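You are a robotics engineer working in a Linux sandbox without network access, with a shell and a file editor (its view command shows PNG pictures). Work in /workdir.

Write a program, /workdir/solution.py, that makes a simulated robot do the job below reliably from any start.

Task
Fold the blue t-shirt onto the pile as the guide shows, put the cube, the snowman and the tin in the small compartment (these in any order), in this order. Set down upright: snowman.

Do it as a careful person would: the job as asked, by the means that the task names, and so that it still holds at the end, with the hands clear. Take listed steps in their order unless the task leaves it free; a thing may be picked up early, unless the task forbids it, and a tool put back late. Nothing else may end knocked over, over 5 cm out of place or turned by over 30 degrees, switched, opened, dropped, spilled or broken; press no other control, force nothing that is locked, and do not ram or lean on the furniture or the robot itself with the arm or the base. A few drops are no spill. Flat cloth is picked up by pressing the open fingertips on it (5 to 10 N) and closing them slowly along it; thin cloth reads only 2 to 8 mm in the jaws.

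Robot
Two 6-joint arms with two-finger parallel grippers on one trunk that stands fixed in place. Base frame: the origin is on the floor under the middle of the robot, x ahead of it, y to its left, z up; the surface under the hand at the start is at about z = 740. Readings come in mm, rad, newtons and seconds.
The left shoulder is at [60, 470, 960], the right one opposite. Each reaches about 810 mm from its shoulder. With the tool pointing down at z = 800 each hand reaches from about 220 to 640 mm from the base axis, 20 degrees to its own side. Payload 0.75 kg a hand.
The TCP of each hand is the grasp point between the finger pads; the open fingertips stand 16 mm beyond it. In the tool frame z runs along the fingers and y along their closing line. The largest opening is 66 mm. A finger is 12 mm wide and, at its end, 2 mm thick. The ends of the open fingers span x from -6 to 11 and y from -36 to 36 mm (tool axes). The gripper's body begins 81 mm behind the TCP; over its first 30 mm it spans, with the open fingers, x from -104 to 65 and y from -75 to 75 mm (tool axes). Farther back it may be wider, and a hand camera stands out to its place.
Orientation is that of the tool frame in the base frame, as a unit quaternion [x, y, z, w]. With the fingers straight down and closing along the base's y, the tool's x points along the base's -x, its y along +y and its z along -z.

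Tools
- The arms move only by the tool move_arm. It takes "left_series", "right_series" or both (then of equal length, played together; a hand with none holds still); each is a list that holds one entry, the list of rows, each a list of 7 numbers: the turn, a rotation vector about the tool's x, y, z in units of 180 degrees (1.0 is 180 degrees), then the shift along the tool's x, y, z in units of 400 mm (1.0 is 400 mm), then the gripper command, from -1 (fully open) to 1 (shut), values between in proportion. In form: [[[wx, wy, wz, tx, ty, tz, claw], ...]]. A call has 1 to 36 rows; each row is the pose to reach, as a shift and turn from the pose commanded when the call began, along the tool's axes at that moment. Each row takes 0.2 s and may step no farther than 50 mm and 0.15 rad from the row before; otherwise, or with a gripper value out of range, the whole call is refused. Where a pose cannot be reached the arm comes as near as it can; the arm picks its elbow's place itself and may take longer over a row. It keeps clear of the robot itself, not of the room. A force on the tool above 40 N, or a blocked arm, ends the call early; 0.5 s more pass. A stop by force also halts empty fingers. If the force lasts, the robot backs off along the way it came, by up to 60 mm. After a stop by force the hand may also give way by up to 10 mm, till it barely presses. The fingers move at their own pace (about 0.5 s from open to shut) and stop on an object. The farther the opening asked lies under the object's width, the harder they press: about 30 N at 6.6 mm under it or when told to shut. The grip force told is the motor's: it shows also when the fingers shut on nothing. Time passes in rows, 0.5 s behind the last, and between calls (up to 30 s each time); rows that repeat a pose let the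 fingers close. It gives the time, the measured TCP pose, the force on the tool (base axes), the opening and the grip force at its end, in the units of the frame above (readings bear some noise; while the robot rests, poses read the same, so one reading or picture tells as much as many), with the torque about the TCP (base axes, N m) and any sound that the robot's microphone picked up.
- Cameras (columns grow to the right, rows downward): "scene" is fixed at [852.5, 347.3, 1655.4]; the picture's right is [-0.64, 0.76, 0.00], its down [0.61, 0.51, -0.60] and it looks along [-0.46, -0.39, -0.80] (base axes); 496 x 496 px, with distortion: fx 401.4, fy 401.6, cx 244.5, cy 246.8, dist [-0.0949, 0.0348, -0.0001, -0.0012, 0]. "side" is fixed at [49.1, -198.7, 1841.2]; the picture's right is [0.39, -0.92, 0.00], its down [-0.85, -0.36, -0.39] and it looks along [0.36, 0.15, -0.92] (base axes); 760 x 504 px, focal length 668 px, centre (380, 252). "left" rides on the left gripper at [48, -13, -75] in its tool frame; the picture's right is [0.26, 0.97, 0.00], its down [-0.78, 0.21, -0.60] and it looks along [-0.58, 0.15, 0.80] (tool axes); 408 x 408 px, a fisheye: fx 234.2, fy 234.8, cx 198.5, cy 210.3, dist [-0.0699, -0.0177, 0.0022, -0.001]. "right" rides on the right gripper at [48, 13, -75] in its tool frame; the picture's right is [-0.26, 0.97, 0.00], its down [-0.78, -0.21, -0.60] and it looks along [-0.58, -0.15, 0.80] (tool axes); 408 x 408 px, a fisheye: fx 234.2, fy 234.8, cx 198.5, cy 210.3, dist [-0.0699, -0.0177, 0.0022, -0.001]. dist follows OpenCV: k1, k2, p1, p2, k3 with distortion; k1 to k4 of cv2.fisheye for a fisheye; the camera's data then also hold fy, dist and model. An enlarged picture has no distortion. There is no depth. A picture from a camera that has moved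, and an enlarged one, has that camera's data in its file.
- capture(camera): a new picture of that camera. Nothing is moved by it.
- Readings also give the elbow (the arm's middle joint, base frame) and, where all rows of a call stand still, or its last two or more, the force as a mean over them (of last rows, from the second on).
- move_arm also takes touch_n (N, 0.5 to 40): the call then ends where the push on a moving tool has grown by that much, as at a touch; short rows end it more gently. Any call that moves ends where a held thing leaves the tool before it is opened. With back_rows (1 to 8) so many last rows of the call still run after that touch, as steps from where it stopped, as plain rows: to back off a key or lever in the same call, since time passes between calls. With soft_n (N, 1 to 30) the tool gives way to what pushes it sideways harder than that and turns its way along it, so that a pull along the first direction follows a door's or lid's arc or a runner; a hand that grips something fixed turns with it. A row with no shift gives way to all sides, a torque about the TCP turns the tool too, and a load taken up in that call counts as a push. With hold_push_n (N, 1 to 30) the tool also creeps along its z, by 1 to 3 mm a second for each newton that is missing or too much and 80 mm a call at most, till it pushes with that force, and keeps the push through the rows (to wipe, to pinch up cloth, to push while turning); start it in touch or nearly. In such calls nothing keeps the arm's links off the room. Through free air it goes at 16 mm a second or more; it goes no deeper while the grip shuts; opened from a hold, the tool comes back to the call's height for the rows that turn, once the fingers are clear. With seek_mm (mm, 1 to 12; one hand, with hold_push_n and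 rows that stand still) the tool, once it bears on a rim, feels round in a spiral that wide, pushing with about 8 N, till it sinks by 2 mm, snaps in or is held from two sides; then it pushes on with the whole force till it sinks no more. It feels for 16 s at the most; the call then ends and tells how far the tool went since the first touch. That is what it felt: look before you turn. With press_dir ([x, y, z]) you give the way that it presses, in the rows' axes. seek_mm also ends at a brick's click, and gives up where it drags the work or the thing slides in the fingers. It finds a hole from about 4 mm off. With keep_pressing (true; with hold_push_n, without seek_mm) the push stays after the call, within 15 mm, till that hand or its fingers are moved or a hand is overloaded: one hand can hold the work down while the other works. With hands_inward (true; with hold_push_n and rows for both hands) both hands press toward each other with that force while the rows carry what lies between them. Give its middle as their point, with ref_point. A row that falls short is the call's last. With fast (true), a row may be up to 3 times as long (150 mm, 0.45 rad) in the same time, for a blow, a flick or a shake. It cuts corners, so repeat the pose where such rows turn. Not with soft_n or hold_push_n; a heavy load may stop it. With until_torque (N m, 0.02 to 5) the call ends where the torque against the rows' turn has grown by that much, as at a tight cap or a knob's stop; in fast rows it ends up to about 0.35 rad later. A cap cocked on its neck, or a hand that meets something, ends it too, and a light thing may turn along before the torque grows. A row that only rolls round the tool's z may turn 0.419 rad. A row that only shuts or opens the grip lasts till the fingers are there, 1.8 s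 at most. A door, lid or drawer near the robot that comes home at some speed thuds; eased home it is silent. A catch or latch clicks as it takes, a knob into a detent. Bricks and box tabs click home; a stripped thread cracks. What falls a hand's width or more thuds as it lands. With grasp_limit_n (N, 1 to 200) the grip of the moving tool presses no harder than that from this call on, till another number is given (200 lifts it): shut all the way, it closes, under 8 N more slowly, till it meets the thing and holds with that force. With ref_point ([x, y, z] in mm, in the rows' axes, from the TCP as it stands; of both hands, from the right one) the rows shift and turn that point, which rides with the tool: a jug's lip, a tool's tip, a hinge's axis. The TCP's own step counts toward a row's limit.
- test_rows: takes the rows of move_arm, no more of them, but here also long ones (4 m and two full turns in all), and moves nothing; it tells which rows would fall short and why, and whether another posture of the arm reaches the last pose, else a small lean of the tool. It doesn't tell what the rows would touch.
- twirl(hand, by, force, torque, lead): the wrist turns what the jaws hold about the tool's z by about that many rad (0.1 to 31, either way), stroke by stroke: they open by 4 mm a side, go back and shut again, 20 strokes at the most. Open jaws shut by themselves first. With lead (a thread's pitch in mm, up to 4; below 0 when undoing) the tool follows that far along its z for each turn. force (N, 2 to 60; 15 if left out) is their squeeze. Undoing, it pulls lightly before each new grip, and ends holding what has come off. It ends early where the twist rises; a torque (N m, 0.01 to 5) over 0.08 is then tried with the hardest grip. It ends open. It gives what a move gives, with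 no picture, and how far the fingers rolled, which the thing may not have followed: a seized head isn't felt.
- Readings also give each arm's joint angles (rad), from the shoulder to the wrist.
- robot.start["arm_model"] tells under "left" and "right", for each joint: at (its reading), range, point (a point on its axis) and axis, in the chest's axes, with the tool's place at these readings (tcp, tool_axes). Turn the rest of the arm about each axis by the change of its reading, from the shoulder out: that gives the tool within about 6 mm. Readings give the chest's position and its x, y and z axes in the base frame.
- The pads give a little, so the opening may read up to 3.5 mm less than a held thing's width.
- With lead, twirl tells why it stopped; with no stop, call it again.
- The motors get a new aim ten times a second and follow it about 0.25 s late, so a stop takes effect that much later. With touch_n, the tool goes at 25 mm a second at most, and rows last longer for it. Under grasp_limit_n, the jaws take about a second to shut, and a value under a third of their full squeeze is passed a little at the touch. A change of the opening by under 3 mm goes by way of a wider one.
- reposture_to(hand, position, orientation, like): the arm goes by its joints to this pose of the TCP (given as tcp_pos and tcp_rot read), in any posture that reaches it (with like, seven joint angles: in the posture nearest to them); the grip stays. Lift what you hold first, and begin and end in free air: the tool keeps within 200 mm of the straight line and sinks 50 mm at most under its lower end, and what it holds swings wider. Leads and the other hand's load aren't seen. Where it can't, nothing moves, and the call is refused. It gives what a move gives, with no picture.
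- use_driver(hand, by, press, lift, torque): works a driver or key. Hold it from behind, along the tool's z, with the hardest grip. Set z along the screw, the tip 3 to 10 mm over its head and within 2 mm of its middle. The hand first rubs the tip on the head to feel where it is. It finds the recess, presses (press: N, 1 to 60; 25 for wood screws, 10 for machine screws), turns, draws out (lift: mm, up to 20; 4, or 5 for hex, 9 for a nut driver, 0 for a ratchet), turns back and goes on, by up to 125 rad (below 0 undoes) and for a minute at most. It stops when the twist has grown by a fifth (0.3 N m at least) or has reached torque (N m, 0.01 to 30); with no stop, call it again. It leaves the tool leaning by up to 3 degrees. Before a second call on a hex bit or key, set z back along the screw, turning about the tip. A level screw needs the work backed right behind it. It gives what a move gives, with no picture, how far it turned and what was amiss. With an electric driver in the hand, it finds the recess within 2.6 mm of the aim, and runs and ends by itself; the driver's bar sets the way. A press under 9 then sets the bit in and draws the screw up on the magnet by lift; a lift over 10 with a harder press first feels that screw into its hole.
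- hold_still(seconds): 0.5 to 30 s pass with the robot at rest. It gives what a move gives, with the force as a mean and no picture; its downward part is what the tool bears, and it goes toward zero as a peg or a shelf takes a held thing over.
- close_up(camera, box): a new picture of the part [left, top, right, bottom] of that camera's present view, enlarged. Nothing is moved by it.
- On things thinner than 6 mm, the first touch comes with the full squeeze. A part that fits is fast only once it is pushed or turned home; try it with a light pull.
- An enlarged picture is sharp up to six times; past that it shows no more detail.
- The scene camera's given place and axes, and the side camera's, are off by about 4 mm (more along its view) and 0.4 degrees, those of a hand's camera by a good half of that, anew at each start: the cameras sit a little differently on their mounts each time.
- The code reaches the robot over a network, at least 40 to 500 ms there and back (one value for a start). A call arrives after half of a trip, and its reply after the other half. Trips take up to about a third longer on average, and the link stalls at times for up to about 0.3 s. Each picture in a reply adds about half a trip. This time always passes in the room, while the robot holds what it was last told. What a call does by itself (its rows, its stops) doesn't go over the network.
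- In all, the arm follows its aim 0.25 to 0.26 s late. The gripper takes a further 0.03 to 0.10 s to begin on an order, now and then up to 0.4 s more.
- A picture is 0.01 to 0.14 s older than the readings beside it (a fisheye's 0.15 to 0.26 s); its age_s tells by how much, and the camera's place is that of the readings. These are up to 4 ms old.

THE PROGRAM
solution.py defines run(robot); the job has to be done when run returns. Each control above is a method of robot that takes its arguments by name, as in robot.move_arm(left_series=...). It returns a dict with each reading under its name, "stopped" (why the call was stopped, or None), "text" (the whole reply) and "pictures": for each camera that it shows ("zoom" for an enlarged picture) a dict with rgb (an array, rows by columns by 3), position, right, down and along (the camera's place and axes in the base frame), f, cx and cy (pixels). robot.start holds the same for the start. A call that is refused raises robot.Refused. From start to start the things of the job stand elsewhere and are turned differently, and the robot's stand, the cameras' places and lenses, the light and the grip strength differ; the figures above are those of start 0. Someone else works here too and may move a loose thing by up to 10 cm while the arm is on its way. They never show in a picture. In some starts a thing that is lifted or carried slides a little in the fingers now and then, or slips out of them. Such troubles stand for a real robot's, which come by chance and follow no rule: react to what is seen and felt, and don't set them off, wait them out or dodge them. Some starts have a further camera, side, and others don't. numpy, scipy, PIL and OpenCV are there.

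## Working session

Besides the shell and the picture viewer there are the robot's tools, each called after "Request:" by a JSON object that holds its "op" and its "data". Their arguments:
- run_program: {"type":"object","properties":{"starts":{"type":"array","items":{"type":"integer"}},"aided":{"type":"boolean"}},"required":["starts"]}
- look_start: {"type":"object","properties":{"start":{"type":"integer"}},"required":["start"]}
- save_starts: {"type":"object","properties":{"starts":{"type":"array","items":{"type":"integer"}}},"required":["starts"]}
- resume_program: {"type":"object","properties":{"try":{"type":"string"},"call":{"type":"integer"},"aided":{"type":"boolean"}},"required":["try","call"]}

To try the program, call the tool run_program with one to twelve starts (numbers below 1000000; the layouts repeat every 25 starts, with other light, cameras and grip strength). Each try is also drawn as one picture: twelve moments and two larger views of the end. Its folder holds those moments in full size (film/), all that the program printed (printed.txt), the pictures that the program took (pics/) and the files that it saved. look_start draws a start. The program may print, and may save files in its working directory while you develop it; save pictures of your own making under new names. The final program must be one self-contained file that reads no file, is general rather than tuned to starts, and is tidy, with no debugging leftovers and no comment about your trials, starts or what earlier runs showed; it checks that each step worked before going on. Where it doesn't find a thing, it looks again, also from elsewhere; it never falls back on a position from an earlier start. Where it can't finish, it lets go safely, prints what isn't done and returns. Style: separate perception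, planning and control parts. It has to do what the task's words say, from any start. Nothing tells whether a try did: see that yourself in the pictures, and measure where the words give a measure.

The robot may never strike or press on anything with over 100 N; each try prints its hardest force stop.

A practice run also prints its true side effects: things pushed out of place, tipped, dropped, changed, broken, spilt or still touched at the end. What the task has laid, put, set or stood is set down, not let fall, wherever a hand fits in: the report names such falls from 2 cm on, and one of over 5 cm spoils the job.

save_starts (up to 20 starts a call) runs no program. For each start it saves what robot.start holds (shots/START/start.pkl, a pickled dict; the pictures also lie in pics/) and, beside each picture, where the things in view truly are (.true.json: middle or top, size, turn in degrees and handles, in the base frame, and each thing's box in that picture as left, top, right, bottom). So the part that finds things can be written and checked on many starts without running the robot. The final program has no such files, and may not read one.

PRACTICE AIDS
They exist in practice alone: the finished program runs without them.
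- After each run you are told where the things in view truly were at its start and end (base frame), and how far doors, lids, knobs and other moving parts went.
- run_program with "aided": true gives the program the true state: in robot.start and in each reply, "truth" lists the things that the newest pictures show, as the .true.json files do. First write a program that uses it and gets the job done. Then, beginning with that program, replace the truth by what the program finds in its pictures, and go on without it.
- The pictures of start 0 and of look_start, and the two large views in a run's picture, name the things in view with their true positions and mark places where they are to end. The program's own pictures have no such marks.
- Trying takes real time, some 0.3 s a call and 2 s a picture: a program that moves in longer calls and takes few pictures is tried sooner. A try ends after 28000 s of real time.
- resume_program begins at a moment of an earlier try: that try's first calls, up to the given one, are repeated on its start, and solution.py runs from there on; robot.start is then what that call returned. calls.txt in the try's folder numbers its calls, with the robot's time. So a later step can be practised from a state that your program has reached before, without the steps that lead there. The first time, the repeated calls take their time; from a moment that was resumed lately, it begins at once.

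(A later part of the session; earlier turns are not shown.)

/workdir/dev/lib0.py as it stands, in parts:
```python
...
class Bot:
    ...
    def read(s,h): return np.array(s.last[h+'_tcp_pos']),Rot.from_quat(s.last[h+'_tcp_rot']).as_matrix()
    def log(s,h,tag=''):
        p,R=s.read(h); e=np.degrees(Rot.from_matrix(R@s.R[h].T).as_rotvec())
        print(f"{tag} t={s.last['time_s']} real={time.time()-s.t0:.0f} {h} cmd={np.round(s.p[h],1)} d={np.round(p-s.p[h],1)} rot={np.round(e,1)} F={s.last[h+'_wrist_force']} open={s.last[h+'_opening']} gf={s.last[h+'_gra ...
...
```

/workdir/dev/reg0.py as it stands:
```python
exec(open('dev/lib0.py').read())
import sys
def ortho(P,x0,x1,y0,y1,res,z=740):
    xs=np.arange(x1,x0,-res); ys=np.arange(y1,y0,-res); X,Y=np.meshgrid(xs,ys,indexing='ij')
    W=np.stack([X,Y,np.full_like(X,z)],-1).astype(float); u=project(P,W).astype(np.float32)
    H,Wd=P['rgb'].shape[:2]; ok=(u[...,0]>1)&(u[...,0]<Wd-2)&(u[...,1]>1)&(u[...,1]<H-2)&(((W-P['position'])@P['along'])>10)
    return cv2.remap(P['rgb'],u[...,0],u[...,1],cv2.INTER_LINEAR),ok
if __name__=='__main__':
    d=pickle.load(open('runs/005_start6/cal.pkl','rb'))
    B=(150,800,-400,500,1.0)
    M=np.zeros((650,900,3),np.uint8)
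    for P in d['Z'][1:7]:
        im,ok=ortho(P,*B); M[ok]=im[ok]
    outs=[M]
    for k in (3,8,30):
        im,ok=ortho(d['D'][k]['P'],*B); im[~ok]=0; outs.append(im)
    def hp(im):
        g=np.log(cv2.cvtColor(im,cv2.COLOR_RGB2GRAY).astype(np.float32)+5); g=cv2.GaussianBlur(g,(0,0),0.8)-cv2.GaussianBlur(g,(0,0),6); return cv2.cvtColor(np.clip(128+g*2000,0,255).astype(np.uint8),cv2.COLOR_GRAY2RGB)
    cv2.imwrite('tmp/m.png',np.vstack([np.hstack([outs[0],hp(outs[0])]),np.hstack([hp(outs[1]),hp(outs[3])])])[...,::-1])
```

View /workdir/tmp/m.png

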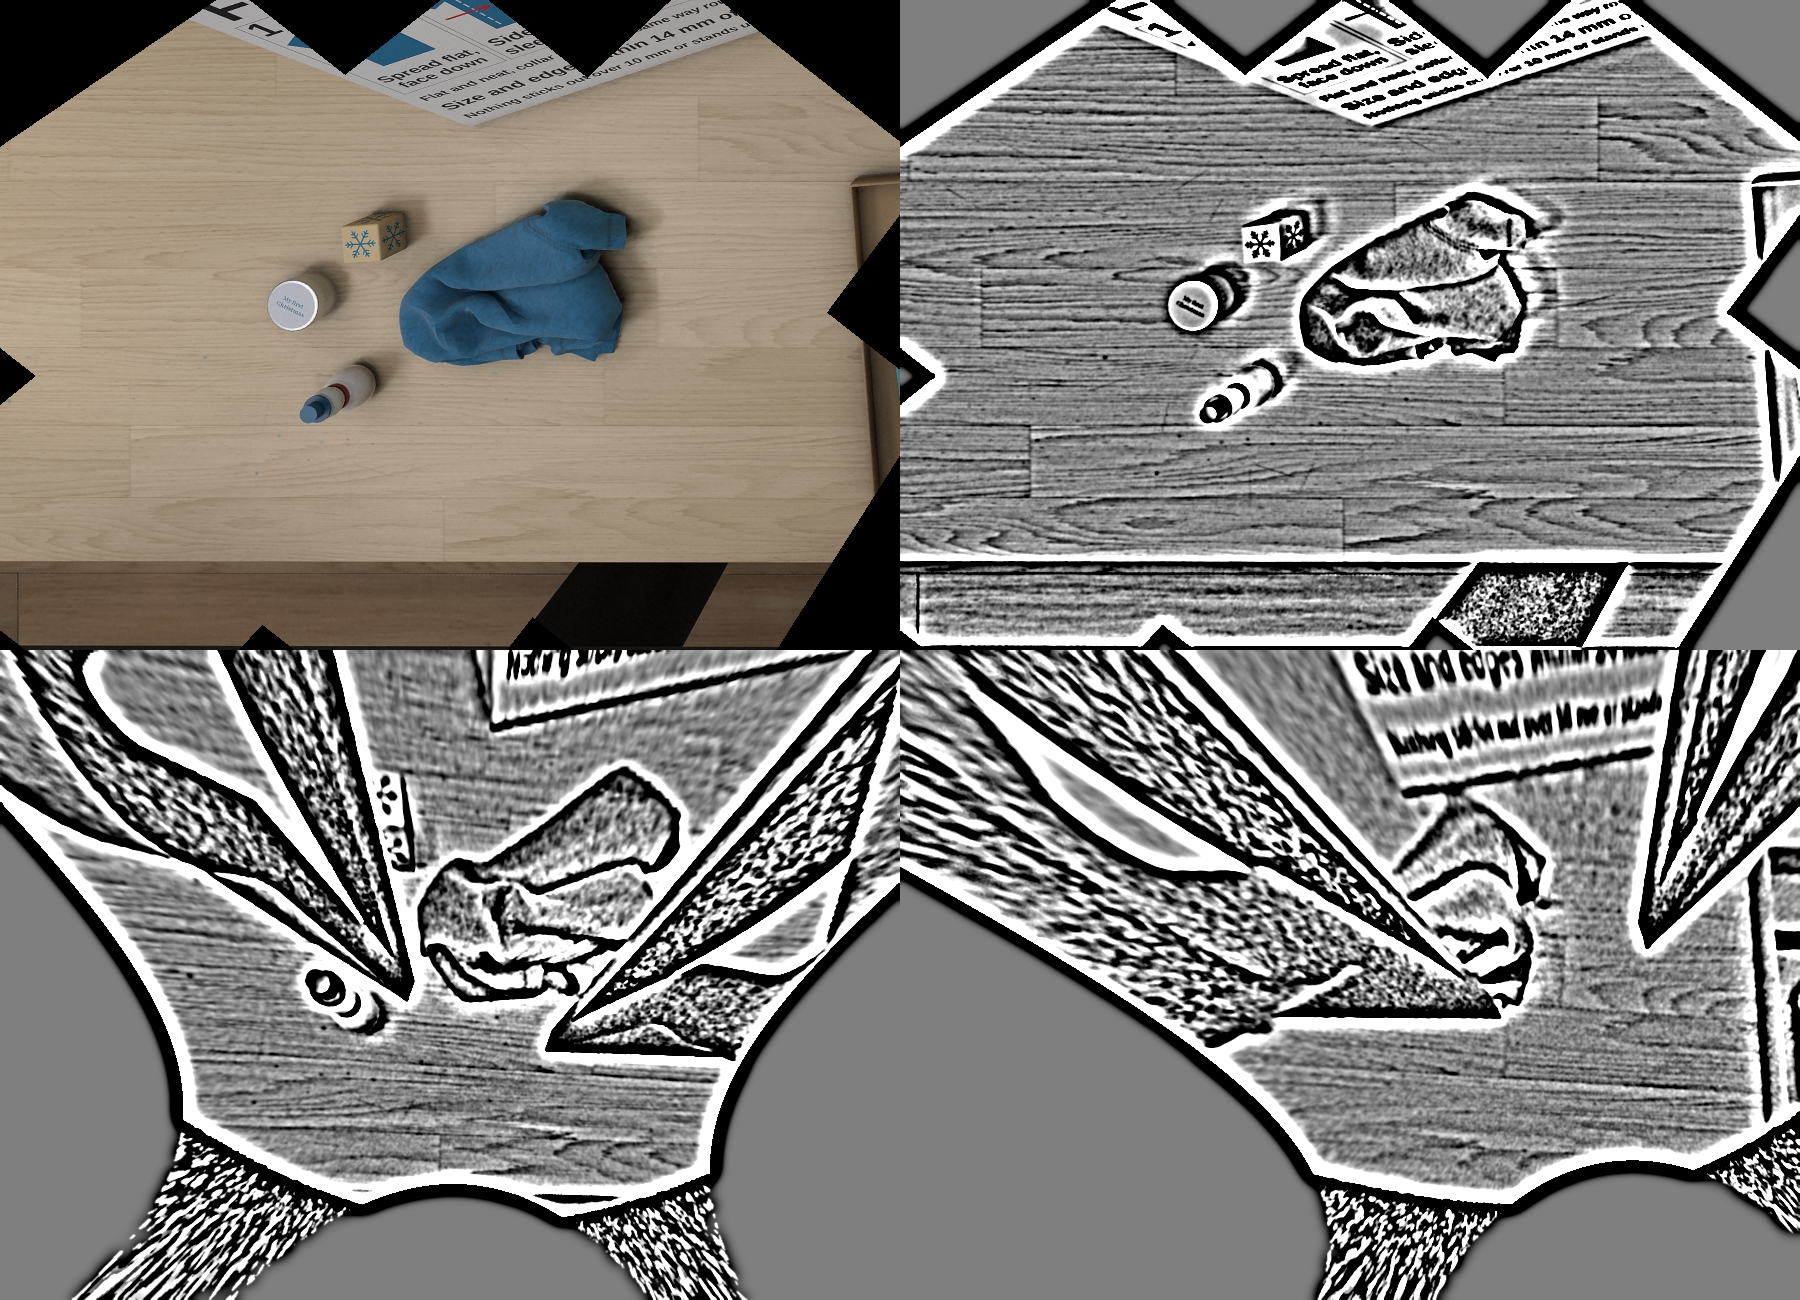

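```bash
cd /workdir; cat > dev/reg1.py <<'E'
exec(open('dev/reg0.py').read().split("if __name__")[0])
from scipy.optimize import least_squares
X1,Y1=800,600
def woodmask(im,ok):
    f=cv2.GaussianBlur(im.astype(np.float32),(0,0),1.5)+2; rg=np.log(f[...,0]/f[...,1]); gb=np.log(f[...,1]/f[...,2]); v=np.log(f[...,1])
    c=ok&(rg>0.05)&(gb>0.12)&(f[...,1]>50)
    if c.sum()<100: return c
    m=c&(abs(rg-np.median(rg[c]))<0.07)&(abs(gb-np.median(gb[c]))<0.1)&(v>np.median(v[c])-0.55)
    return cv2.erode(m.astype(np.uint8),np.ones((7,7)))>0
def grain(im,m,s=1.0):
    g=np.log(im.astype(np.float32).sum(-1)+15); w=m.astype(np.float32)
    b=lambda s: cv2.GaussianBlur(g*w,(0,0),s)/(cv2.GaussianBlur(w,(0,0),s)+1e-6)
    return np.clip(b(s)-b(4.5),-0.03,0.03)*w
def moved(P,x):
    R=Rot.from_rotvec(x[3:]).as_matrix(); Q=dict(P); Q['position']=P['position']+x[:3]
    for k in ('right','down','along'): Q[k]=R@P[k]
    return Q
def register(P,G,GM,verbose=False):
    c=P['position']+P['along']*0; cx,cy=int(c[0]),int(c[1]); Q=P; x=np.zeros(6)
    x1,y1=min(cx+260,X1),min(cy+260,Y1); x0,y0=max(cx-200,150),max(cy-260,-450)
    Gs=G[X1-x1:X1-x0,Y1-y1:Y1-y0]; Ms=GM[X1-x1:X1-x0,Y1-y1:Y1-y0]
    for it,(S,h) in enumerate(((35,22),(12,22),(4,18))):
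        im,ok=ortho(Q,x0,x1,y0,y1,1.0)
        I,J=np.mgrid[:ok.shape[0],:ok.shape[1]]; ok&=np.hypot(x1-I-Q['position'][0],y1-J-Q['position'][1])<1.25*(Q['position'][2]-740)
        m=woodmask(im,ok); g=grain(im,m); A=[];B=[];sc=[]
        for i in range(h+S,g.shape[0]-h-S,14):
            for j in range(h+S,g.shape[1]-h-S,14):
                sl=np.s_[i-h:i+h,j-h:j+h]
                if m[sl].mean()<0.9 or Ms[sl].mean()<0.8: continue
                r=cv2.matchTemplate(Gs[i-h-S:i+h+S,j-h-S:j+h+S],g[sl],cv2.TM_CCOEFF_NORMED); a,b=np.unravel_index(r.argmax(),r.shape)
                if r[a,b]<0.35 or a in(0,2*S) or b in(0,2*S): continue
                da=0.5*(r[a-1,b]-r[a+1,b])/(r[a-1,b]-2*r[a,b]+r[a+1,b]); db=0.5*(r[a,b-1]-r[a,b+1])/(r[a,b-1]-2*r[a,b]+r[a,b+1])
                A.append([x1-i,y1-j,740]); B.append([x1-(i+a+da-S),y1-(j+b+db-S),740]); sc.append(r[a,b])
        if len(A)<8: return None
        A=np.array(A,float);B=np.array(B)
        Hm,inl=cv2.findHomography(A[:,:2],B[:,:2],cv2.RANSAC,3.0 if it<2 else 2.0)
        if Hm is None: return None
        inl=inl[:,0]>0; d=(A-Q['position'])@Rot.from_rotvec(x[3:]).as_matrix()
        def res(y):
            dd=d[inl]@Rot.from_rotvec(y[3:]).as_matrix().T; p=P['position']+y[:3]; e=(p+dd*((740-p[2])/dd[:,2:])-B[inl])[:,:2]*[1,0.5]
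            return np.r_[e.ravel(),y[:3]/30,y[3:]/0.15]
        r=least_squares(res,x,loss='soft_l1',f_scale=0.5,x_scale=[1,1,1,.005,.005,.005]); x=r.x; Q=moved(P,x)
        if verbose: print(it,len(A),inl.sum(),np.round(np.median(sc),2),np.round(x[:3],1),np.round(np.degrees(x[3:]),2))
    return x,inl.sum(),len(A),np.sqrt(np.mean(r.fun**2))
if __name__=='__main__':
  out={}
  for s in (3,6,16,21):
    d=pickle.load(open(f'runs/005_start{s}/cal.pkl','rb'))
    G=np.zeros((650,1050),np.float32); GM=np.zeros((650,1050),bool)
    for P in d['Z'][1:7]:
        im,ok=ortho(P,150,X1,-450,Y1,1.0); m=woodmask(im,ok); g=grain(im,m); G[m]=g[m]; GM|=m
    out[s]=[]
    for k,e in enumerate(d['D']):
        r=register(e['P'],G,GM)
        if r is None or r[1]<20 or r[1]<0.7*r[2]: continue
        x=r[0]; p,R=e['read']; Rd=Rot.from_rotvec(x[3:]).as_matrix(); tip=p+16*R[:,2]; tt=e['P']['position']+x[:3]+Rd@(tip-e['P']['position'])
        out[s].append(dict(h=e['h'],q=e['q'],read=e['read'],cmd=e['cmd'],dtip=tt-tip,drot=x[3:],n=r[1],k=k))
        if s==6: print(s,k,e['h'][0],np.round(p).astype(int),np.round(e['q'],1)[[0,1,3,4,5,6]],'dtip',np.round(tt-tip,1),'rot',np.round(np.degrees(x[3:]),1),r[1],r[2],round(r[3],2))
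    for h in ('left','right'):
        o=[e for e in out[s] if e['h']==h]
        if o: print(s,h,len(o),np.mean([e['dtip'] for e in o],0).round(1),np.std([e['dtip'] for e in o],0).round(1),np.degrees(np.mean([e['drot'] for e in o],0)).round(1),np.degrees(np.std([e['drot'] for e in o],0)).round(1))
    out[s]=(out[s],d['model'])
  pickle.dump(out,open('tmp/calres.pkl','wb'))
E
time python3 dev/reg1.py
```

```text
3 left 21 [19.4  4.  -1. ] [1.9 2.1 1.5] [ 1.3  0.7 -4.6] [0.4 0.6 0.3]
3 right 18 [10.2  8.5  4.2] [3.7 2.4 4. ] [ 2.3 -1.4 -0.8] [0.7 1.  0.8]
6 0 l [412 312 867] [ 0.5  0.3  1.9 -0.1  1.   1.2] dtip [-0.3  4.8  4. ] rot [-4.6  3.   5.6] 346 346 0.19
6 1 l [480 104 887] [ 0.7  0.8  0.8 -0.   1.5 -1.1] dtip [3.  5.  7.4] rot [-4.9  4.7  2.7] 212 219 0.23
6 2 l [418  72 896] [ 0.8  0.6  1.2  0.1  1.2 -0.6] dtip [ 4.8  5.4 10.6] rot [-4.3  5.   3.5] 210 218 0.21
6 3 l [388  24 869] [0.9 0.8 0.9 0.  1.4 0.6] dtip [0.9 6.9 9.3] rot [-3.6  5.2  2.9] 340 342 0.18
6 4 l [404 322 920] [ 0.5  0.1  2.  -0.2  0.9  0.7] dtip [-0.5  7.   1. ] rot [-4.9  3.   5.2] 405 408 0.24
6 5 l [335 320 893] [ 0.5  0.   2.1  0.   1.  -0.9] dtip [2.8 0.1 5.5] rot [-4.8  3.1  5.6] 363 364 0.17
6 6 l [467 187 913] [ 0.5  0.5  1.4  0.2  1.2 -1.3] dtip [ 6.3  3.7 11.5] rot [-5.6  3.7  3.7] 264 267 0.2
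6 7 l [315 193 910] [0.8 0.2 1.9 0.  1.1 0.2] dtip [-0.9  4.   6.8] rot [-3.9  4.4  4.6] 339 345 0.19
6 8 l [480 141 885] [ 0.7  0.7  1.  -0.   1.4  0.6] dtip [0.8 7.4 7.5] rot [-4.9  4.3  3.2] 351 354 0.3
6 9 l [448 249 856] [0.5 0.5 1.6 0.  1.1 0.7] dtip [2.8 4.7 5.9] rot [-5.1  3.1  4.9] 369 369 0.23
6 10 l [320 274 912] [0.6 0.  2.  0.  1.1 0.9] dtip [-1.8  3.3  6.1] rot [-4.3  4.1  4.9] 418 419 0.26
6 11 l [298 196 904] [0.9 0.2 1.9 0.  1.1 0.8] dtip [-2.1  5.8  7.1] rot [-3.5  4.6  5. ] 284 288 0.25
6 12 l [343 192 909] [ 0.8  0.2  1.8 -0.   1.1  1.1] dtip [-2.4  5.1  7. ] rot [-4.   4.6  4.5] 401 405 0.25
6 13 l [498 266 913] [ 0.4  0.5  1.4 -0.   1.3  0.4] dtip [1.5 5.9 5.9] rot [-5.7  3.2  3.8] 455 455 0.29
6 14 l [345 266 857] [0.6 0.2 2.  0.  1.  0.7] dtip [2.1 2.7 6.2] rot [-4.2  3.5  5.5] 364 365 0.24
6 15 l [381  70 898] [ 0.9  0.6  1.2  0.   1.4 -0.8] dtip [2.  4.6 8.5] rot [-3.8  5.3  3.6] 250 257 0.22
6 16 l [354 106 852] [0.9 0.5 1.5 0.  1.1 0.3] dtip [1.3 5.5 7.6] rot [-3.4  4.8  4.6] 283 283 0.19
6 17 l [454 197 881] [ 0.6  0.5  1.4 -0.   1.2  0.9] dtip [0.8 5.6 6.8] rot [-4.9  3.9  4.2] 388 393 0.27
6 18 l [374 154 860] [ 0.8  0.5  1.6 -0.   1.1  1.2] dtip [-0.9  5.8  7. ] rot [-3.8  4.4  4.9] 258 261 0.21
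6 19 l [354 -25 866] [ 1.1  0.7  1.2 -0.3  1.   0.9] dtip [ 2.7 13.8  3.2] rot [-2.3  5.7  4.4] 239 242 0.16
6 20 l [382 106 889] [ 0.8  0.6  1.3 -0.   1.3 -0.1] dtip [2.5 5.  8. ] rot [-3.9  4.8  4.1] 316 317 0.19
6 21 l [481 227 877] [ 0.5  0.6  1.4 -0.   1.2 -0.1] dtip [2.6 5.7 6.6] rot [-5.2  3.7  4.2] 404 406 0.27
6 22 r [343 -52 879] [1.  0.6 1.3 0.  1.3 0.5] dtip [-1.8  1.8  3.4] rot [-1.6 -4.   2. ] 340 342 0.24
6 23 r [ 509 -244  907] [ 0.5  0.6  1.2  0.   1.4 -0.6] dtip [ 0.5 -5.4  5.3] rot [-3.1 -3.1  1.7] 396 412 0.25
6 24 r [ 447 -140  856] [ 0.7  0.7  1.2 -0.   1.3  0. ] dtip [-1.  -1.   4.1] rot [-2.4 -3.7  2.4] 294 295 0.22
6 25 r [ 328 -138  904] [ 1.   0.2  2.  -0.4  0.7  0.8] dtip [-6.2  7.7  4.2] rot [-0.9 -3.5  3.2] 346 346 0.25
6 26 r [ 332 -317  883] [ 0.5  0.   2.2 -0.   1.   0.5] dtip [-0.2 -0.8  4.9] rot [-2.7 -3.3  3.1] 247 251 0.24
6 27 r [ 321 -231  867] [ 0.7  0.2  2.  -0.   1.   0.3] dtip [-1.7 -1.2  3.7] rot [-1.9 -3.5  3. ] 258 263 0.22
6 28 r [ 380 -319  896] [ 0.4  0.   2.1  0.2  0.8 -0.6] dtip [-2.4 -6.8  3. ] rot [-2.9 -2.7  2.7] 260 263 0.22
6 29 r [ 363 -100  917] [ 1.1  0.3  1.8 -0.7  0.8  1.3] dtip [-7.8 12.   6.1] rot [-1.  -3.4  3.3] 199 205 0.24
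6 30 r [ 377 -190  876] [ 0.8  0.3  1.9 -0.1  0.8  0.4] dtip [-2.3  1.6  4.3] rot [-1.8 -3.8  3. ] 337 343 0.24
6 31 r [ 304 -132  917] [ 1.1  0.1  2.  -0.3  0.8  0.8] dtip [-6.5  6.4  4.6] rot [-0.7 -3.5  3.4] 366 373 0.24
6 32 r [ 346 -292  858] [0.6 0.2 2.1 0.  0.9 0.5] dtip [-0.3  0.7  5.2] rot [-2.2 -3.4  3.3] 249 251 0.25
6 33 r [ 353 -276  890] [ 0.6  0.1  2.   0.   1.1 -0.7] dtip [ 2.3 -7.3  4.3] rot [-2.4 -3.1  2.8] 274 278 0.23
6 34 r [326 -33 889] [1.  0.6 1.2 0.  1.3 0.3] dtip [-2.2  0.2  2.4] rot [-1.3 -4.4  1.9] 318 330 0.26
6 35 r [ 484 -228  889] [ 0.5  0.6  1.3 -0.   1.3  0.5] dtip [-0.3  1.4  4.8] rot [-3.1 -3.2  2.2] 299 304 0.28
6 36 r [ 335 -312  863] [ 0.5  0.1  2.1  0.   1.  -0. ] dtip [-0.2 -3.7  4.6] rot [-2.3 -3.   3.1] 188 192 0.23
6 37 r [357   2 853] [1.  0.9 0.8 0.  1.4 0.8] dtip [-2.9  3.4  1.9] rot [-1.7 -4.4  1.4] 290 293 0.23
6 38 r [ 416 -116  908] [ 0.8  0.6  1.2  0.   1.4 -1.1] dtip [ 4.9 -4.2  4.3] rot [-2.2 -3.9  1.6] 392 399 0.25
6 39 r [ 482 -305  853] [ 0.4  0.5  1.6 -0.1  1.   1. ] dtip [1.3 4.5 5.9] rot [-3.2 -2.7  3.1] 174 181 0.24
6 40 r [ 319 -176  866] [0.8 0.3 1.8 0.  1.  0.6] dtip [-1.3  1.2  2.6] rot [-1.8 -3.7  2.9] 302 311 0.22
6 41 r [ 458 -198  893] [ 0.6  0.5  1.4 -0.   1.3  1.1] dtip [0.9 4.5 4.8] rot [-2.9 -3.4  2.2] 330 346 0.27
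6 42 r [ 388 -128  902] [0.8 0.5 1.4 0.  1.3 0.4] dtip [-1.1  1.4  3.3] rot [-2.3 -3.9  1.9] 440 455 0.27
6 43 r [328 -95 869] [ 1.   0.5  1.5  0.   1.2 -0.9] dtip [ 4.  -3.5  3.2] rot [-1.4 -3.9  2.3] 289 290 0.2
6 left 22 [1.3 5.3 6.8] [2.2 2.4 2.2] [-4.3  4.2  4.3] [0.8 0.8 0.8]
6 right 22 [-1.1  0.6  4.1] [3.  4.6 1.1] [-2.1 -3.5  2.6] [0.7 0.4 0.6]
16 left 22 [ 4.  -6.7  0.9] [2.1 3.4 1.9] [ 2.3 -4.4 -6. ] [0.8 0.5 0.8]
16 right 21 [ -4.6 -10.9   5.4] [1.5 3.8 2.6] [ 2.4  4.  -3.9] [0.9 0.6 0.8]
21 left 22 [ -6.9 -11.1   2.1] [4.2 4.3 1.8] [-1.2 -0.5 -1. ] [0.3 0.3 0.9]
21 right 9 [  0.6 -16.1   3.6] [2.2 4.1 3.4] [-2.5  0.3  6.1] [0.4 0.9 0.6]
real	0m46.697s
user	0m44.866s
sys	0m1.150s
```

```bash
cd /workdir; cat > dev/fit1.py <<'E'
exec(open('dev/lib0.py').read())
from scipy.optimize import least_squares
out=pickle.load(open('tmp/calres.pkl','rb'))
J=[0,1,3,4,5,6]
def fk(m,q):
    R=np.eye(3); t=np.zeros(3); ax=[];pt=[]
    for j in J:
        a=R@np.array(m['axis'][j]); p=R@np.array(m['point'][j])+t; ax.append(a/np.linalg.norm(a)); pt.append(p+[0,0,960])
        Q=Rot.from_rotvec(ax[-1]*(q[j]-m['at'][j])).as_matrix(); R=Q@R; t=Q@(t-p)+p
    return R@np.array(m['tcp'])+t+[0,0,960],np.array(ax),np.array(pt)
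def design(m,e):
    p,R=e['read']; tip=p+16*R[:,2]; f,ax,pt=fk(m,e['q'])
    Jm=np.vstack([np.cross(ax,tip-pt).T,ax.T])
    masses=[(0.8,(pt[1]+pt[2])/2,1),(0.9,pt[2]+(pt[4]-pt[2])*0.55,2),(0.9,pt[4]+R[:,2]*85,4)]
    tau=np.array([sum(np.cross((c-pt[j])/1000,[0,0,-9.81*mm])@ax[j] for mm,c,k in masses if k>=j) for j in range(6)])
    base=np.vstack([np.c_[np.eye(3),np.cross(np.eye(3),tip-[400,0,740]).T],np.c_[np.zeros((3,3)),np.eye(3)]])
    tool=np.vstack([np.c_[R,np.zeros((3,3))],np.c_[np.zeros((3,3)),R]])
    return dict(off=(Jm,[.05]*6),sag=(Jm[:,[1,2,4]]*tau[[1,2,4]],[.01,.01,.03]),base=(base,[8,8,5,.007,.007,.007]),tool=(tool,[3,3,3,.005,.005,.005]),gain=(Jm*(np.array(e['q'])[J]-[.7,.4,1.6,0,1.1,0]),[.01]*6)),f-p
W=np.array([1,1,1,200,200,200.])
for s,(o,model) in out.items():
  for h in ('left','right'):
    E=[e for e in o if e['h']==h]
    for keys in (['off','base','tool'],['off','base','tool','sag'],['off','base','tool','sag','gain']):
        Ds=[design(model[h],e) for e in E]
        A=np.vstack([np.hstack([d[k][0] for k in keys])*W[:,None] for d,_ in Ds]); y=np.concatenate([np.r_[e['dtip'],e['drot']]*W for e in E]); sg=np.concatenate([Ds[0][0][k][1] for k in keys])
        x=np.linalg.solve(A.T@A+np.diag(1/sg**2),A.T@y); r=(y-A@x).reshape(-1,6)
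        print(s,h,len(keys),'res',r.std(0).round(1),'off',np.degrees(x[:6]).round(1),'base',x[6:9].round(0),'tool',x[12:15].round(1), 'sag',(x[18:21]*1000).round(1), 'fkerr',np.abs([f for _,f in Ds]).max().round(1))
E
python3 dev/fit1.py
```

```text
3 left 3 res [1.2 1.  1.2 0.5 1.3 0.9] off [-0.3  0.1  0.7 -0.   0.8 -4.6] base [21. -1.  3.] tool [-3.  -0.2 -0.2] sag [] fkerr 0.8
3 left 4 res [1.2 0.9 1.1 0.5 1.4 0.9] off [-0.4  0.  -0.  -0.   0.7 -4.6] base [21. -2.  2.] tool [-3.  -0.2 -0.1] sag [ -0.1   4.6 -10.5] fkerr 0.8
3 left 5 res [1.2 0.9 1.1 0.5 1.3 0.9] off [-0.4 -0.  -0.8  0.   1.2 -4.5] base [20. -1.  1.] tool [-3.1 -0.1  0.5] sag [  0.    5.9 -20.2] fkerr 0.8
3 right 3 res [0.8 2.5 3.3 1.6 2.  1.7] off [-0.6 -0.8 -0.2  1.9 -2.  -0.3] base [  7.   1. -10.] tool [ 3.2 -0.7 -4. ] sag [] fkerr 0.8
3 right 4 res [1.  2.  3.  1.6 2.  1.6] off [-0.7  1.3 -4.5  1.8 -2.9 -0.3] base [ 6.  1. -2.] tool [ 2.8 -0.7 -2.5] sag [ -3.7  22.5 -13.3] fkerr 0.8
3 right 5 res [1.1 1.9 3.  1.6 2.  1.4] off [-0.7  1.2 -1.7  1.8 -3.1 -0.3] base [ 8.  3. -5.] tool [ 2.9 -0.5 -4.3] sag [-4.8 12.2  2.7] fkerr 0.8
6 left 3 res [0.6 0.6 0.3 0.3 0.4 0.4] off [-2.  -0.2 -0.9  6.2  1.5  0.1] base [ 3.  6. -1.] tool [-0.2  2.3 -3.4] sag [] fkerr 0.7
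6 left 4 res [0.5 0.6 0.3 0.3 0.4 0.4] off [-2.   0.2 -1.   6.2  1.4  0.1] base [2. 7. 1.] tool [-0.2  2.3 -3.2] sag [-0.5  0.4  3.7] fkerr 0.7
6 left 5 res [0.4 0.5 0.3 0.3 0.4 0.3] off [-2.1 -0.3 -1.2  6.2  1.7  0.1] base [4. 5. 0.] tool [-0.1  2.3 -2.1] sag [0.2 1.7 2.7] fkerr 0.7
6 right 3 res [0.5 0.5 0.5 0.4 0.5 0.5] off [ 1.2  0.1 -0.1 -3.9 -1.3  0.4] base [-1. -1. -1.] tool [ 5.7  1.9 -3.8] sag [] fkerr 0.7
6 right 4 res [0.4 0.5 0.4 0.4 0.5 0.4] off [ 1.2  0.5  0.  -3.8 -1.4  0.4] base [-1. -1. -0.] tool [ 5.7  1.9 -4. ] sag [-0.4 -0.8 -7.1] fkerr 0.7
6 right 5 res [0.4 0.4 0.4 0.3 0.4 0.5] off [ 1.2 -0.1 -0.4 -3.9 -1.1  0.4] base [-1. -1.  0.] tool [ 5.7  1.8 -3. ] sag [ 0.5  1.  -1.2] fkerr 0.7
16 left 3 res [0.4 0.5 0.3 0.2 0.3 0.2] off [ 1.9 -0.1 -0.6 -5.3 -1.6 -2.3] base [-7. -4. -5.] tool [-0.8  2.  -1.3] sag [] fkerr 0.6
16 left 4 res [0.3 0.4 0.3 0.3 0.3 0.2] off [ 1.8  0.4 -0.4 -5.2 -1.7 -2.4] base [-7. -3. -4.] tool [-0.8  1.9 -1.5] sag [-0.5 -1.6 -1.8] fkerr 0.6
16 left 5 res [0.2 0.3 0.2 0.2 0.3 0.2] off [ 1.8 -0.  -0.4 -5.2 -1.5 -2.4] base [-6. -4. -4.] tool [-0.7  1.9 -0.5] sag [ 0.  -1.   1.6] fkerr 0.6
16 right 3 res [0.4 0.7 0.5 1.  0.7 0.4] off [-1.7 -0.3  0.3  4.7  1.3  0.2] base [ 1. -6.  1.] tool [ 1.7 -0.8 -4.3] sag [] fkerr 0.8
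16 right 4 res [0.4 0.6 0.5 1.  0.7 0.4] off [-1.7  0.1  0.3  4.8  1.2  0.2] base [ 1. -7.  2.] tool [ 1.6 -0.8 -4.6] sag [-0.5 -0.7 -9.1] fkerr 0.8
16 right 5 res [0.4 0.6 0.5 1.  0.7 0.4] off [-1.8 -0.1  0.1  4.8  1.3  0.2] base [ 2. -6.  2.] tool [ 1.6 -0.8 -3.9] sag [-0.5  1.  -7.4] fkerr 0.8
21 left 3 res [4.  4.  1.9 0.9 0.9 3.3] off [ 0.2 -0.1  0.1  0.7 -0.5 -1.3] base [-2. -8. -4.] tool [ 2.4 -0.1 -7. ] sag [] fkerr 0.8
21 left 4 res [3.6 4.  1.4 1.  1.  3.3] off [ 0.2 -1.3 -3.8  0.6 -1.2 -1.2] base [ -1. -11.  -4.] tool [ 2.   0.3 -4.4] sag [-0.1 25.   1.2] fkerr 0.8
21 left 5 res [3.4 3.8 1.4 0.7 0.7 2.9] off [ 0.3 -0.6 -4.5  0.7 -0.6 -1.1] base [-5. -7. -7.] tool [ 1.5  0.5 -4.6] sag [ 0.  21.1 -9.8] fkerr 0.8
21 right 3 res [2.2 3.6 3.1 1.8 2.2 2.2] off [ 0.1  0.6 -1.2 -1.3  2.3 -5.1] base [ -1. -12.   0.] tool [ 0.2  1.  -2.5] sag [] fkerr 0.9
21 right 4 res [2.3 3.2 2.5 2.  1.7 2.3] off [ 0.7 -0.9 -3.7 -2.1  0.5 -4.2] base [ 3. -9.  1.] tool [-1.4  2.2 -2.3] sag [-0.8 27.1 22.5] fkerr 0.9
21 right 5 res [2.3 2.9 2.5 1.8 1.8 2.3] off [ 0.9 -0.1 -1.  -2.2 -0.7 -3.7] base [  2. -10.   4.] tool [-2.5  2.4 -3.3] sag [-2.2 17.7 24.8] fkerr 0.9
```

```bash
cd /workdir; cat > dev/fit2.py <<'E'
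exec(open('dev/fit1.py').read().split("for s,(o,model)")[0])
for s,h in ((21,'left'),(3,'right')):
    o,model=out[s]; E=[e for e in o if e['h']==h]; keys=['off','base','tool']
    Ds=[design(model[h],e) for e in E]
    A=np.vstack([np.hstack([d[k][0] for k in keys])*W[:,None] for d,_ in Ds]); y=np.concatenate([np.r_[e['dtip'],e['drot']]*W for e in E]); sg=np.concatenate([Ds[0][0][k][1] for k in keys])
    w=np.ones(len(y))
    for it in range(10):
        x=np.linalg.solve(A.T@(A*w[:,None])+np.diag(1/sg**2),A.T@(w*y)); r=(y-A@x).reshape(-1,6); w=np.repeat(1/(1+(r**2).mean(1)),6)
    for e,rr,(d,_) in zip(E,r,Ds): print(s,e['k'],e['n'],np.round(e['read'][0]).astype(int),rr.round(1),'joint',np.degrees(np.linalg.solve(d['off'][0],rr/W)).round(1))
E
python3 dev/fit2.py
```

```text
21 0 327 [412 313 868] [-1.   1.3  6.5  0.3  0.8  0.7] joint [-0.1 -0.8 -0.3  0.1  1.3 -0.1]
21 1 344 [480 105 887] [ 0.8  1.3 -1.2 -0.2 -0.6  5.2] joint [-0.1 -0.2  0.7 -0.  -0.6  1.4]
21 2 307 [419  71 896] [ 4.9  0.8 -0.1  2.1  0.7 -2.4] joint [-0.4  1.1 -2.  -0.2  1.5 -0.9]
21 3 208 [389  25 868] [ 0.9  0.3  0.9 -0.7  0.2 -2.6] joint [-0.1 -0.1 -0.   0.1 -0.  -0.9]
21 4 363 [406 320 920] [-0.8 -8.  -1.9  0.6  1.8 -2.9] joint [ 1.1  0.9 -0.8  0.1  0.5  0.2]
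21 5 291 [335 319 892] [ 0.1 -0.2  0.3 -0.2 -0.4  2.3] joint [ 0.  -0.1  0.  -0.  -0.1  0.7]
21 6 374 [467 186 916] [-4.9  6.2 -1.9  2.1  0.6  3.6] joint [-0.1 -1.2  2.3 -0.4 -0.8  0.8]
21 7 343 [313 192 910] [ 0.4 -0.5 -0.  -0.6 -0.6 -0.9] joint [ 0.  -0.1  0.1 -0.  -0.3 -0.2]
21 8 393 [478 137 886] [-6.1  1.9 -0.1 -0.  -0.2 -2.2] joint [ 0.3 -1.6  2.9 -0.  -1.4 -0.4]
21 9 331 [447 247 857] [ 4.1 -9.1  1.9 -0.1 -0.2 -3.6] joint [ 0.8  1.2 -2.4 -0.   1.2 -0.2]
21 10 277 [320 276 911] [ 7.  -0.8 -2.3 -0.1  0.3  0.6] joint [-0.7  1.3 -1.1  0.1 -0.1 -0.5]
21 11 248 [300 200 903] [-0.1  8.2  0.9 -0.4 -0.2  5. ] joint [-0.9 -1.2  1.4  0.  -0.4  0.5]
21 12 256 [342 193 909] [-4.5  1.4 -0.8  0.   0.1 -4.1] joint [ 0.3 -0.6  1.1 -0.  -0.4 -0.9]
21 13 456 [501 261 917] [-7.2 -3.8 -1.   0.   0.3  2.9] joint [ 0.7 -0.8  1.6  0.  -0.7  1.6]
21 14 231 [347 264 858] [ 8.9  1.   3.2 -0.1  0.1 -1. ] joint [-0.9  0.7 -1.8 -0.1  1.2 -1.1]
21 15 248 [382  70 898] [-0.3  1.1 -0.4  0.5  0.3  4.9] joint [-0.1 -0.1  0.2  0.   0.   1.3]
21 16 209 [353 105 852] [ 0.5 -1.8  0.8 -0.3  0.  -4.4] joint [ 0.1  0.2 -0.5  0.   0.3 -1.2]
21 17 398 [454 199 881] [-0.4  0.6 -1.1  0.3 -0.1 -1.1] joint [ 0.  -0.   0.3 -0.1 -0.2 -0.3]
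21 18 194 [377 156 860] [-0.5  0.  -0.1 -0.1  0.   0.4] joint [ 0.  -0.1  0.1  0.  -0.1  0.1]
21 19 65 [356 -22 866] [1.6 4.9 0.5 0.2 2.  5.7] joint [-0.4 -0.3  0.4  0.3  0.5  1. ]
21 20 315 [384 106 890] [ 0.3 -6.8 -0.9 -2.  -2.6  3.4] joint [ 0.6  0.4 -0.6 -0.1 -0.8  1.6]
21 21 383 [480 227 877] [-6.3 -9.1  1.1  0.2  0.  -3.2] joint [ 1.3 -0.2  0.2 -0.   0.1  0.4]
3 22 46 [343 -52 880] [ 0.2 -1.2  3.2  1.9  1.4  1.2] joint [-0.4 -0.6  0.4  0.6 -0.  -0.9]
3 23 177 [ 508 -245  906] [ 1.  -1.1  0.7  0.8  1.2 -0.5] joint [-0.3  0.2 -0.5  0.4  0.5 -0.2]
3 24 111 [ 447 -139  857] [-0.1 -0.2 -0.1 -0.5  0.4  0.3] joint [ 0.   0.1 -0.1 -0.   0.2 -0.1]
3 25 23 [ 328 -141  905] [ 0.9  1.6 -0.9 -1.2  1.5 -0.4] joint [-0.1  0.6 -0.8  0.5  0.7 -0.4]
3 28 25 [ 385 -321  896] [-0.9  2.5  2.9 -2.6  2.3 -3. ] joint [ 0.9  0.1 -0.9 -1.3  1.4  2.7]
3 29 26 [363 -99 917] [-1.9  0.3 -1.5 -0.9 -0.4  0.9] joint [ 0.3  0.1  0.3 -0.4 -0.   0.3]
3 30 39 [ 377 -189  876] [ 1.   0.3 -0.2 -0.5 -0.9 -1. ] joint [ 0.1  0.1 -0.1 -0.5 -0.   0.7]
3 31 20 [ 304 -134  917] [ -0.2  -1.5 -12.8  -0.4  -5.7   1.2] joint [ 0.7  0.7  2.3 -3.4 -3.2  3.2]
3 33 20 [ 353 -277  890] [-0.4  3.7  3.9 -2.8  2.6 -2.6] joint [ 0.7  0.6 -1.6 -0.2  2.1  1.5]
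3 34 32 [328 -31 889] [-0.  -0.2  1.7  1.4  0.2  1.2] joint [-0.1 -0.4  0.4  0.2 -0.3 -0.5]
3 35 127 [ 485 -230  888] [ 0.8  0.3  0.6 -0.1  0.5  0.4] joint [-0.   0.2 -0.5  0.1  0.4 -0.2]
3 36 20 [ 334 -316  868] [ 1.1  8.9 -3.3 -3.4 -3.3 -5. ] joint [ 2.   1.  -0.7 -1.2 -0.7  4.2]
3 37 39 [360   3 850] [-0.1 -3.4  2.7  0.7  2.   1.5] joint [-0.4 -0.9  1.2  0.6 -0.1 -0.9]
3 38 172 [ 414 -115  908] [-0.6  1.3 -1.4 -0.7 -1.2 -1.5] joint [ 0.3  0.1  0.1 -0.4 -0.3  0.8]
3 39 86 [ 483 -304  856] [-1.   2.   0.4 -2.9 -1.6 -1.6] joint [ 0.8 -0.   0.1 -1.2  0.1  1.8]
3 41 169 [ 457 -197  892] [-0.4 -0.6 -0.6 -0.1 -1.   0.1] joint [ 0.1 -0.3  0.6 -0.2 -0.5  0.1]
3 42 81 [ 388 -127  902] [-0.1 -0.6 -2.2  0.7 -1.8  0.2] joint [ 0.1 -0.3  1.  -0.2 -1.2  0.1]
3 43 39 [330 -95 872] [-0.4 -1.9 -0.5  1.4 -0.3  0.6] joint [-0.2 -0.5  1.   0.2 -0.8 -0.4]
```

```bash
cd /workdir; cat > dev/fit3.py <<'E'
exec(open('dev/fit1.py').read().split("for s,(o,model)")[0])
def fk6(m,q):
    R=np.eye(3); t=np.zeros(3); ax=[];pt=[]
    for k,j in enumerate(J):
        a=R@np.array(m['axis'][j]); p=R@np.array(m['point'][j])+t; ax.append(a/np.linalg.norm(a)); pt.append(p+[0,0,960])
        Q=Rot.from_rotvec(ax[-1]*(q[k]-m['at'][j])).as_matrix(); R=Q@R; t=Q@(t-p)+p
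    return R@np.array(m['tcp'])+t+[0,0,960],R@np.array(m['tool_axes']).T,np.array(ax),np.array(pt)
def ik(m,p,R,q):
    q=np.array(q,float)
    for _ in range(20):
        f,F,ax,pt=fk6(m,q); e=np.r_[p-f,Rot.from_matrix(R@F.T).as_rotvec()]
        if np.abs(e*W).max()<0.01: break
        dq=np.linalg.solve(np.vstack([np.cross(ax,f-pt).T,ax.T]),e); q+=dq*min(1,0.3/np.abs(dq).max())
    return q
def gtau(m,q):
    f,R,ax,pt=fk6(m,q)
    masses=[(0.8,(pt[1]+pt[2])/2,1),(0.9,pt[2]+(pt[4]-pt[2])*0.55,2),(0.9,pt[4]+R[:,2]*85,4)]
    return np.array([sum(np.cross((c-pt[j])/1000,[0,0,-9.81*mm])@ax[j] for mm,c,k in masses if k>=j) for j in range(6)])
for s in (3,6,16,21):
  d=pickle.load(open(f'runs/005_start{s}/cal.pkl','rb')); o,model=out[s]
  for h in ('left','right'):
    m=model[h]; D=[(k,e) for k,e in enumerate(d['D']) if e['h']==h]; path=[]; ends=[]
    q=np.array(D[0][1]['q'])[J]; p0,R0=D[0][1]['cmd']; p0=p0+[0,0,60]
    for k,e in D:
        p1,R1=e['cmd']; w=Rot.from_matrix(R0.T@R1).as_rotvec()
        for u in np.linspace(0,1,15): q=ik(m,p0+(p1-p0)*u,R0@Rot.from_rotvec(w*u).as_matrix(),q); path.append(q)
        ends.append(len(path)-1); p0,R0=p1,R1
    path=np.array(path); qc=path[ends]; qr=np.array([ik(m,*e['read'],np.array(e['q'])[J]) for k,e in D]); tau=np.array([gtau(m,q) for q in qc])
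    def play(x,b):
        y=np.empty_like(x); c=x[0].copy()
        for i in range(len(x)): c=np.clip(c,x[i]-b,x[i]+b); y[i]=c
        return y
    def mod(x): return (play(path,np.abs(x[:6]))[ends]+tau*x[6:12]+x[12:18]-qr).ravel()
    r=least_squares(lambda x:np.r_[mod(x),x[12:]*0.3],np.r_[[0.01]*6,np.zeros(12)]); x=r.x
    print(s,h,'fric',np.degrees(abs(x[:6])).round(2),'sag',(x[6:12]*1000).round(1),'c',np.degrees(x[12:]).round(1),'res',np.degrees(mod(x).reshape(-1,6).std(0)).round(2))
    pr=play(path,np.abs(x[:6]))
    E=[e for e in o if e['h']==h and e['n']>100]; idx=[ends[[k for k,_ in D].index(e['k'])] for e in E]; keys=['off','base','tool','sag']
    if len(E)<10: continue
    Ds=[design(m,e) for e in E]
    A=np.vstack([np.hstack([d_[k][0] for k in keys])*W[:,None] for d_,_ in Ds]); y=np.concatenate([np.r_[e['dtip'],e['drot']]*W for e in E]); sg=np.concatenate([Ds[0][0][k][1] for k in keys])
    def mod2(x):
        dq=(play(pr,np.abs(x[:6]))-pr)[idx]
        return A@x[6:]+np.concatenate([(d_['off'][0]@v)*W for (d_,_),v in zip(Ds,dq)])-y
    r=least_squares(lambda x:np.r_[mod2(x),x[6:]/sg],np.r_[[0.01]*6,np.zeros(len(sg))],x_scale=np.r_[[.01]*6,sg]); x=r.x
    print('     play',np.degrees(abs(x[:6])).round(2),'res',mod2(x).reshape(-1,6).std(0).round(1))
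E
python3 dev/fit3.py
```

```text
3 left fric [0.16 0.78 0.62 0.05 0.32 0.43] sag [-31.2   2.2   6.3  20.5 -45.8  64.9] c [-0.   0.1 -0.8 -0.1  0.1  0. ] res [0.25 0.23 0.41 0.12 0.25 0.23]
     play [0.05 0.03 0.04 0.01 0.   0.11] res [1.1 0.9 1.2 0.4 1.2 0.6]
3 right fric [0.16 0.56 0.5  0.09 0.18 0.39] sag [  6.9   2.4   4.   42.3   9.  -54.4] c [-0.1 -0.1 -0.3 -0.   0.  -0.1] res [0.23 0.32 0.3  0.24 0.3  0.33]
6 left fric [0.16 0.7  0.56 0.04 0.15 0.39] sag [ -23.2    1.9    4.9   35.2   31.3 -251.3] c [-0.1  0.3 -0.5 -0.1 -0.  -0. ] res [0.16 0.21 0.29 0.1  0.31 0.18]
     play [0.   0.01 0.05 0.03 0.01 0.09] res [0.5 0.5 0.4 0.3 0.4 0.3]
6 right fric [0.18 0.76 0.59 0.17 0.1  0.52] sag [131.5   1.7   4.1  43.3  21.5   1. ] c [ 0.   0.3 -0.2  0.1 -0.1 -0. ] res [0.14 0.27 0.28 0.21 0.17 0.27]
     play [0.   0.02 0.04 0.06 0.02 0.1 ] res [0.5 0.5 0.4 0.4 0.4 0.3]
16 left fric [0.2  0.76 0.62 0.03 0.19 0.5 ] sag [  15.2    1.6    7.1   42.2  -29.6 -128.1] c [-0.1  0.3 -1.   0.   0.1  0. ] res [0.11 0.23 0.29 0.11 0.28 0.2 ]
     play [0.   0.01 0.02 0.01 0.01 0.05] res [0.3 0.5 0.3 0.2 0.3 0.2]
16 right fric [0.12 0.73 0.64 0.08 0.09 0.51] sag [-133.5    1.8    3.7   45.9   27.7  -81.5] c [-0.   0.1 -0.2 -0.  -0.1 -0.1] res [0.21 0.29 0.47 0.19 0.29 0.19]
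     play [0.   0.01 0.02 0.05 0.   0.01] res [0.4 0.5 0.3 0.7 0.4 0.3]
21 left fric [0.26 0.77 0.62 0.11 0.2  0.43] sag [-44.2   2.7  -0.5  24.9   3.8  14.9] c [-0.1 -0.   0.5 -0.1  0.2 -0. ] res [0.23 0.32 0.67 0.13 0.48 0.28]
     play [0.42 0.22 0.48 0.14 0.08 0.69] res [2.7 2.6 1.4 0.8 1.1 1.8]
21 right fric [0.18 0.72 0.5  0.17 0.16 0.5 ] sag [-37.    3.1   0.5  35.9  -8.7  25.5] c [-0.  -0.3  0.5  0.   0.  -0.1] res [0.25 0.25 0.25 0.19 0.3  0.3 ]
```

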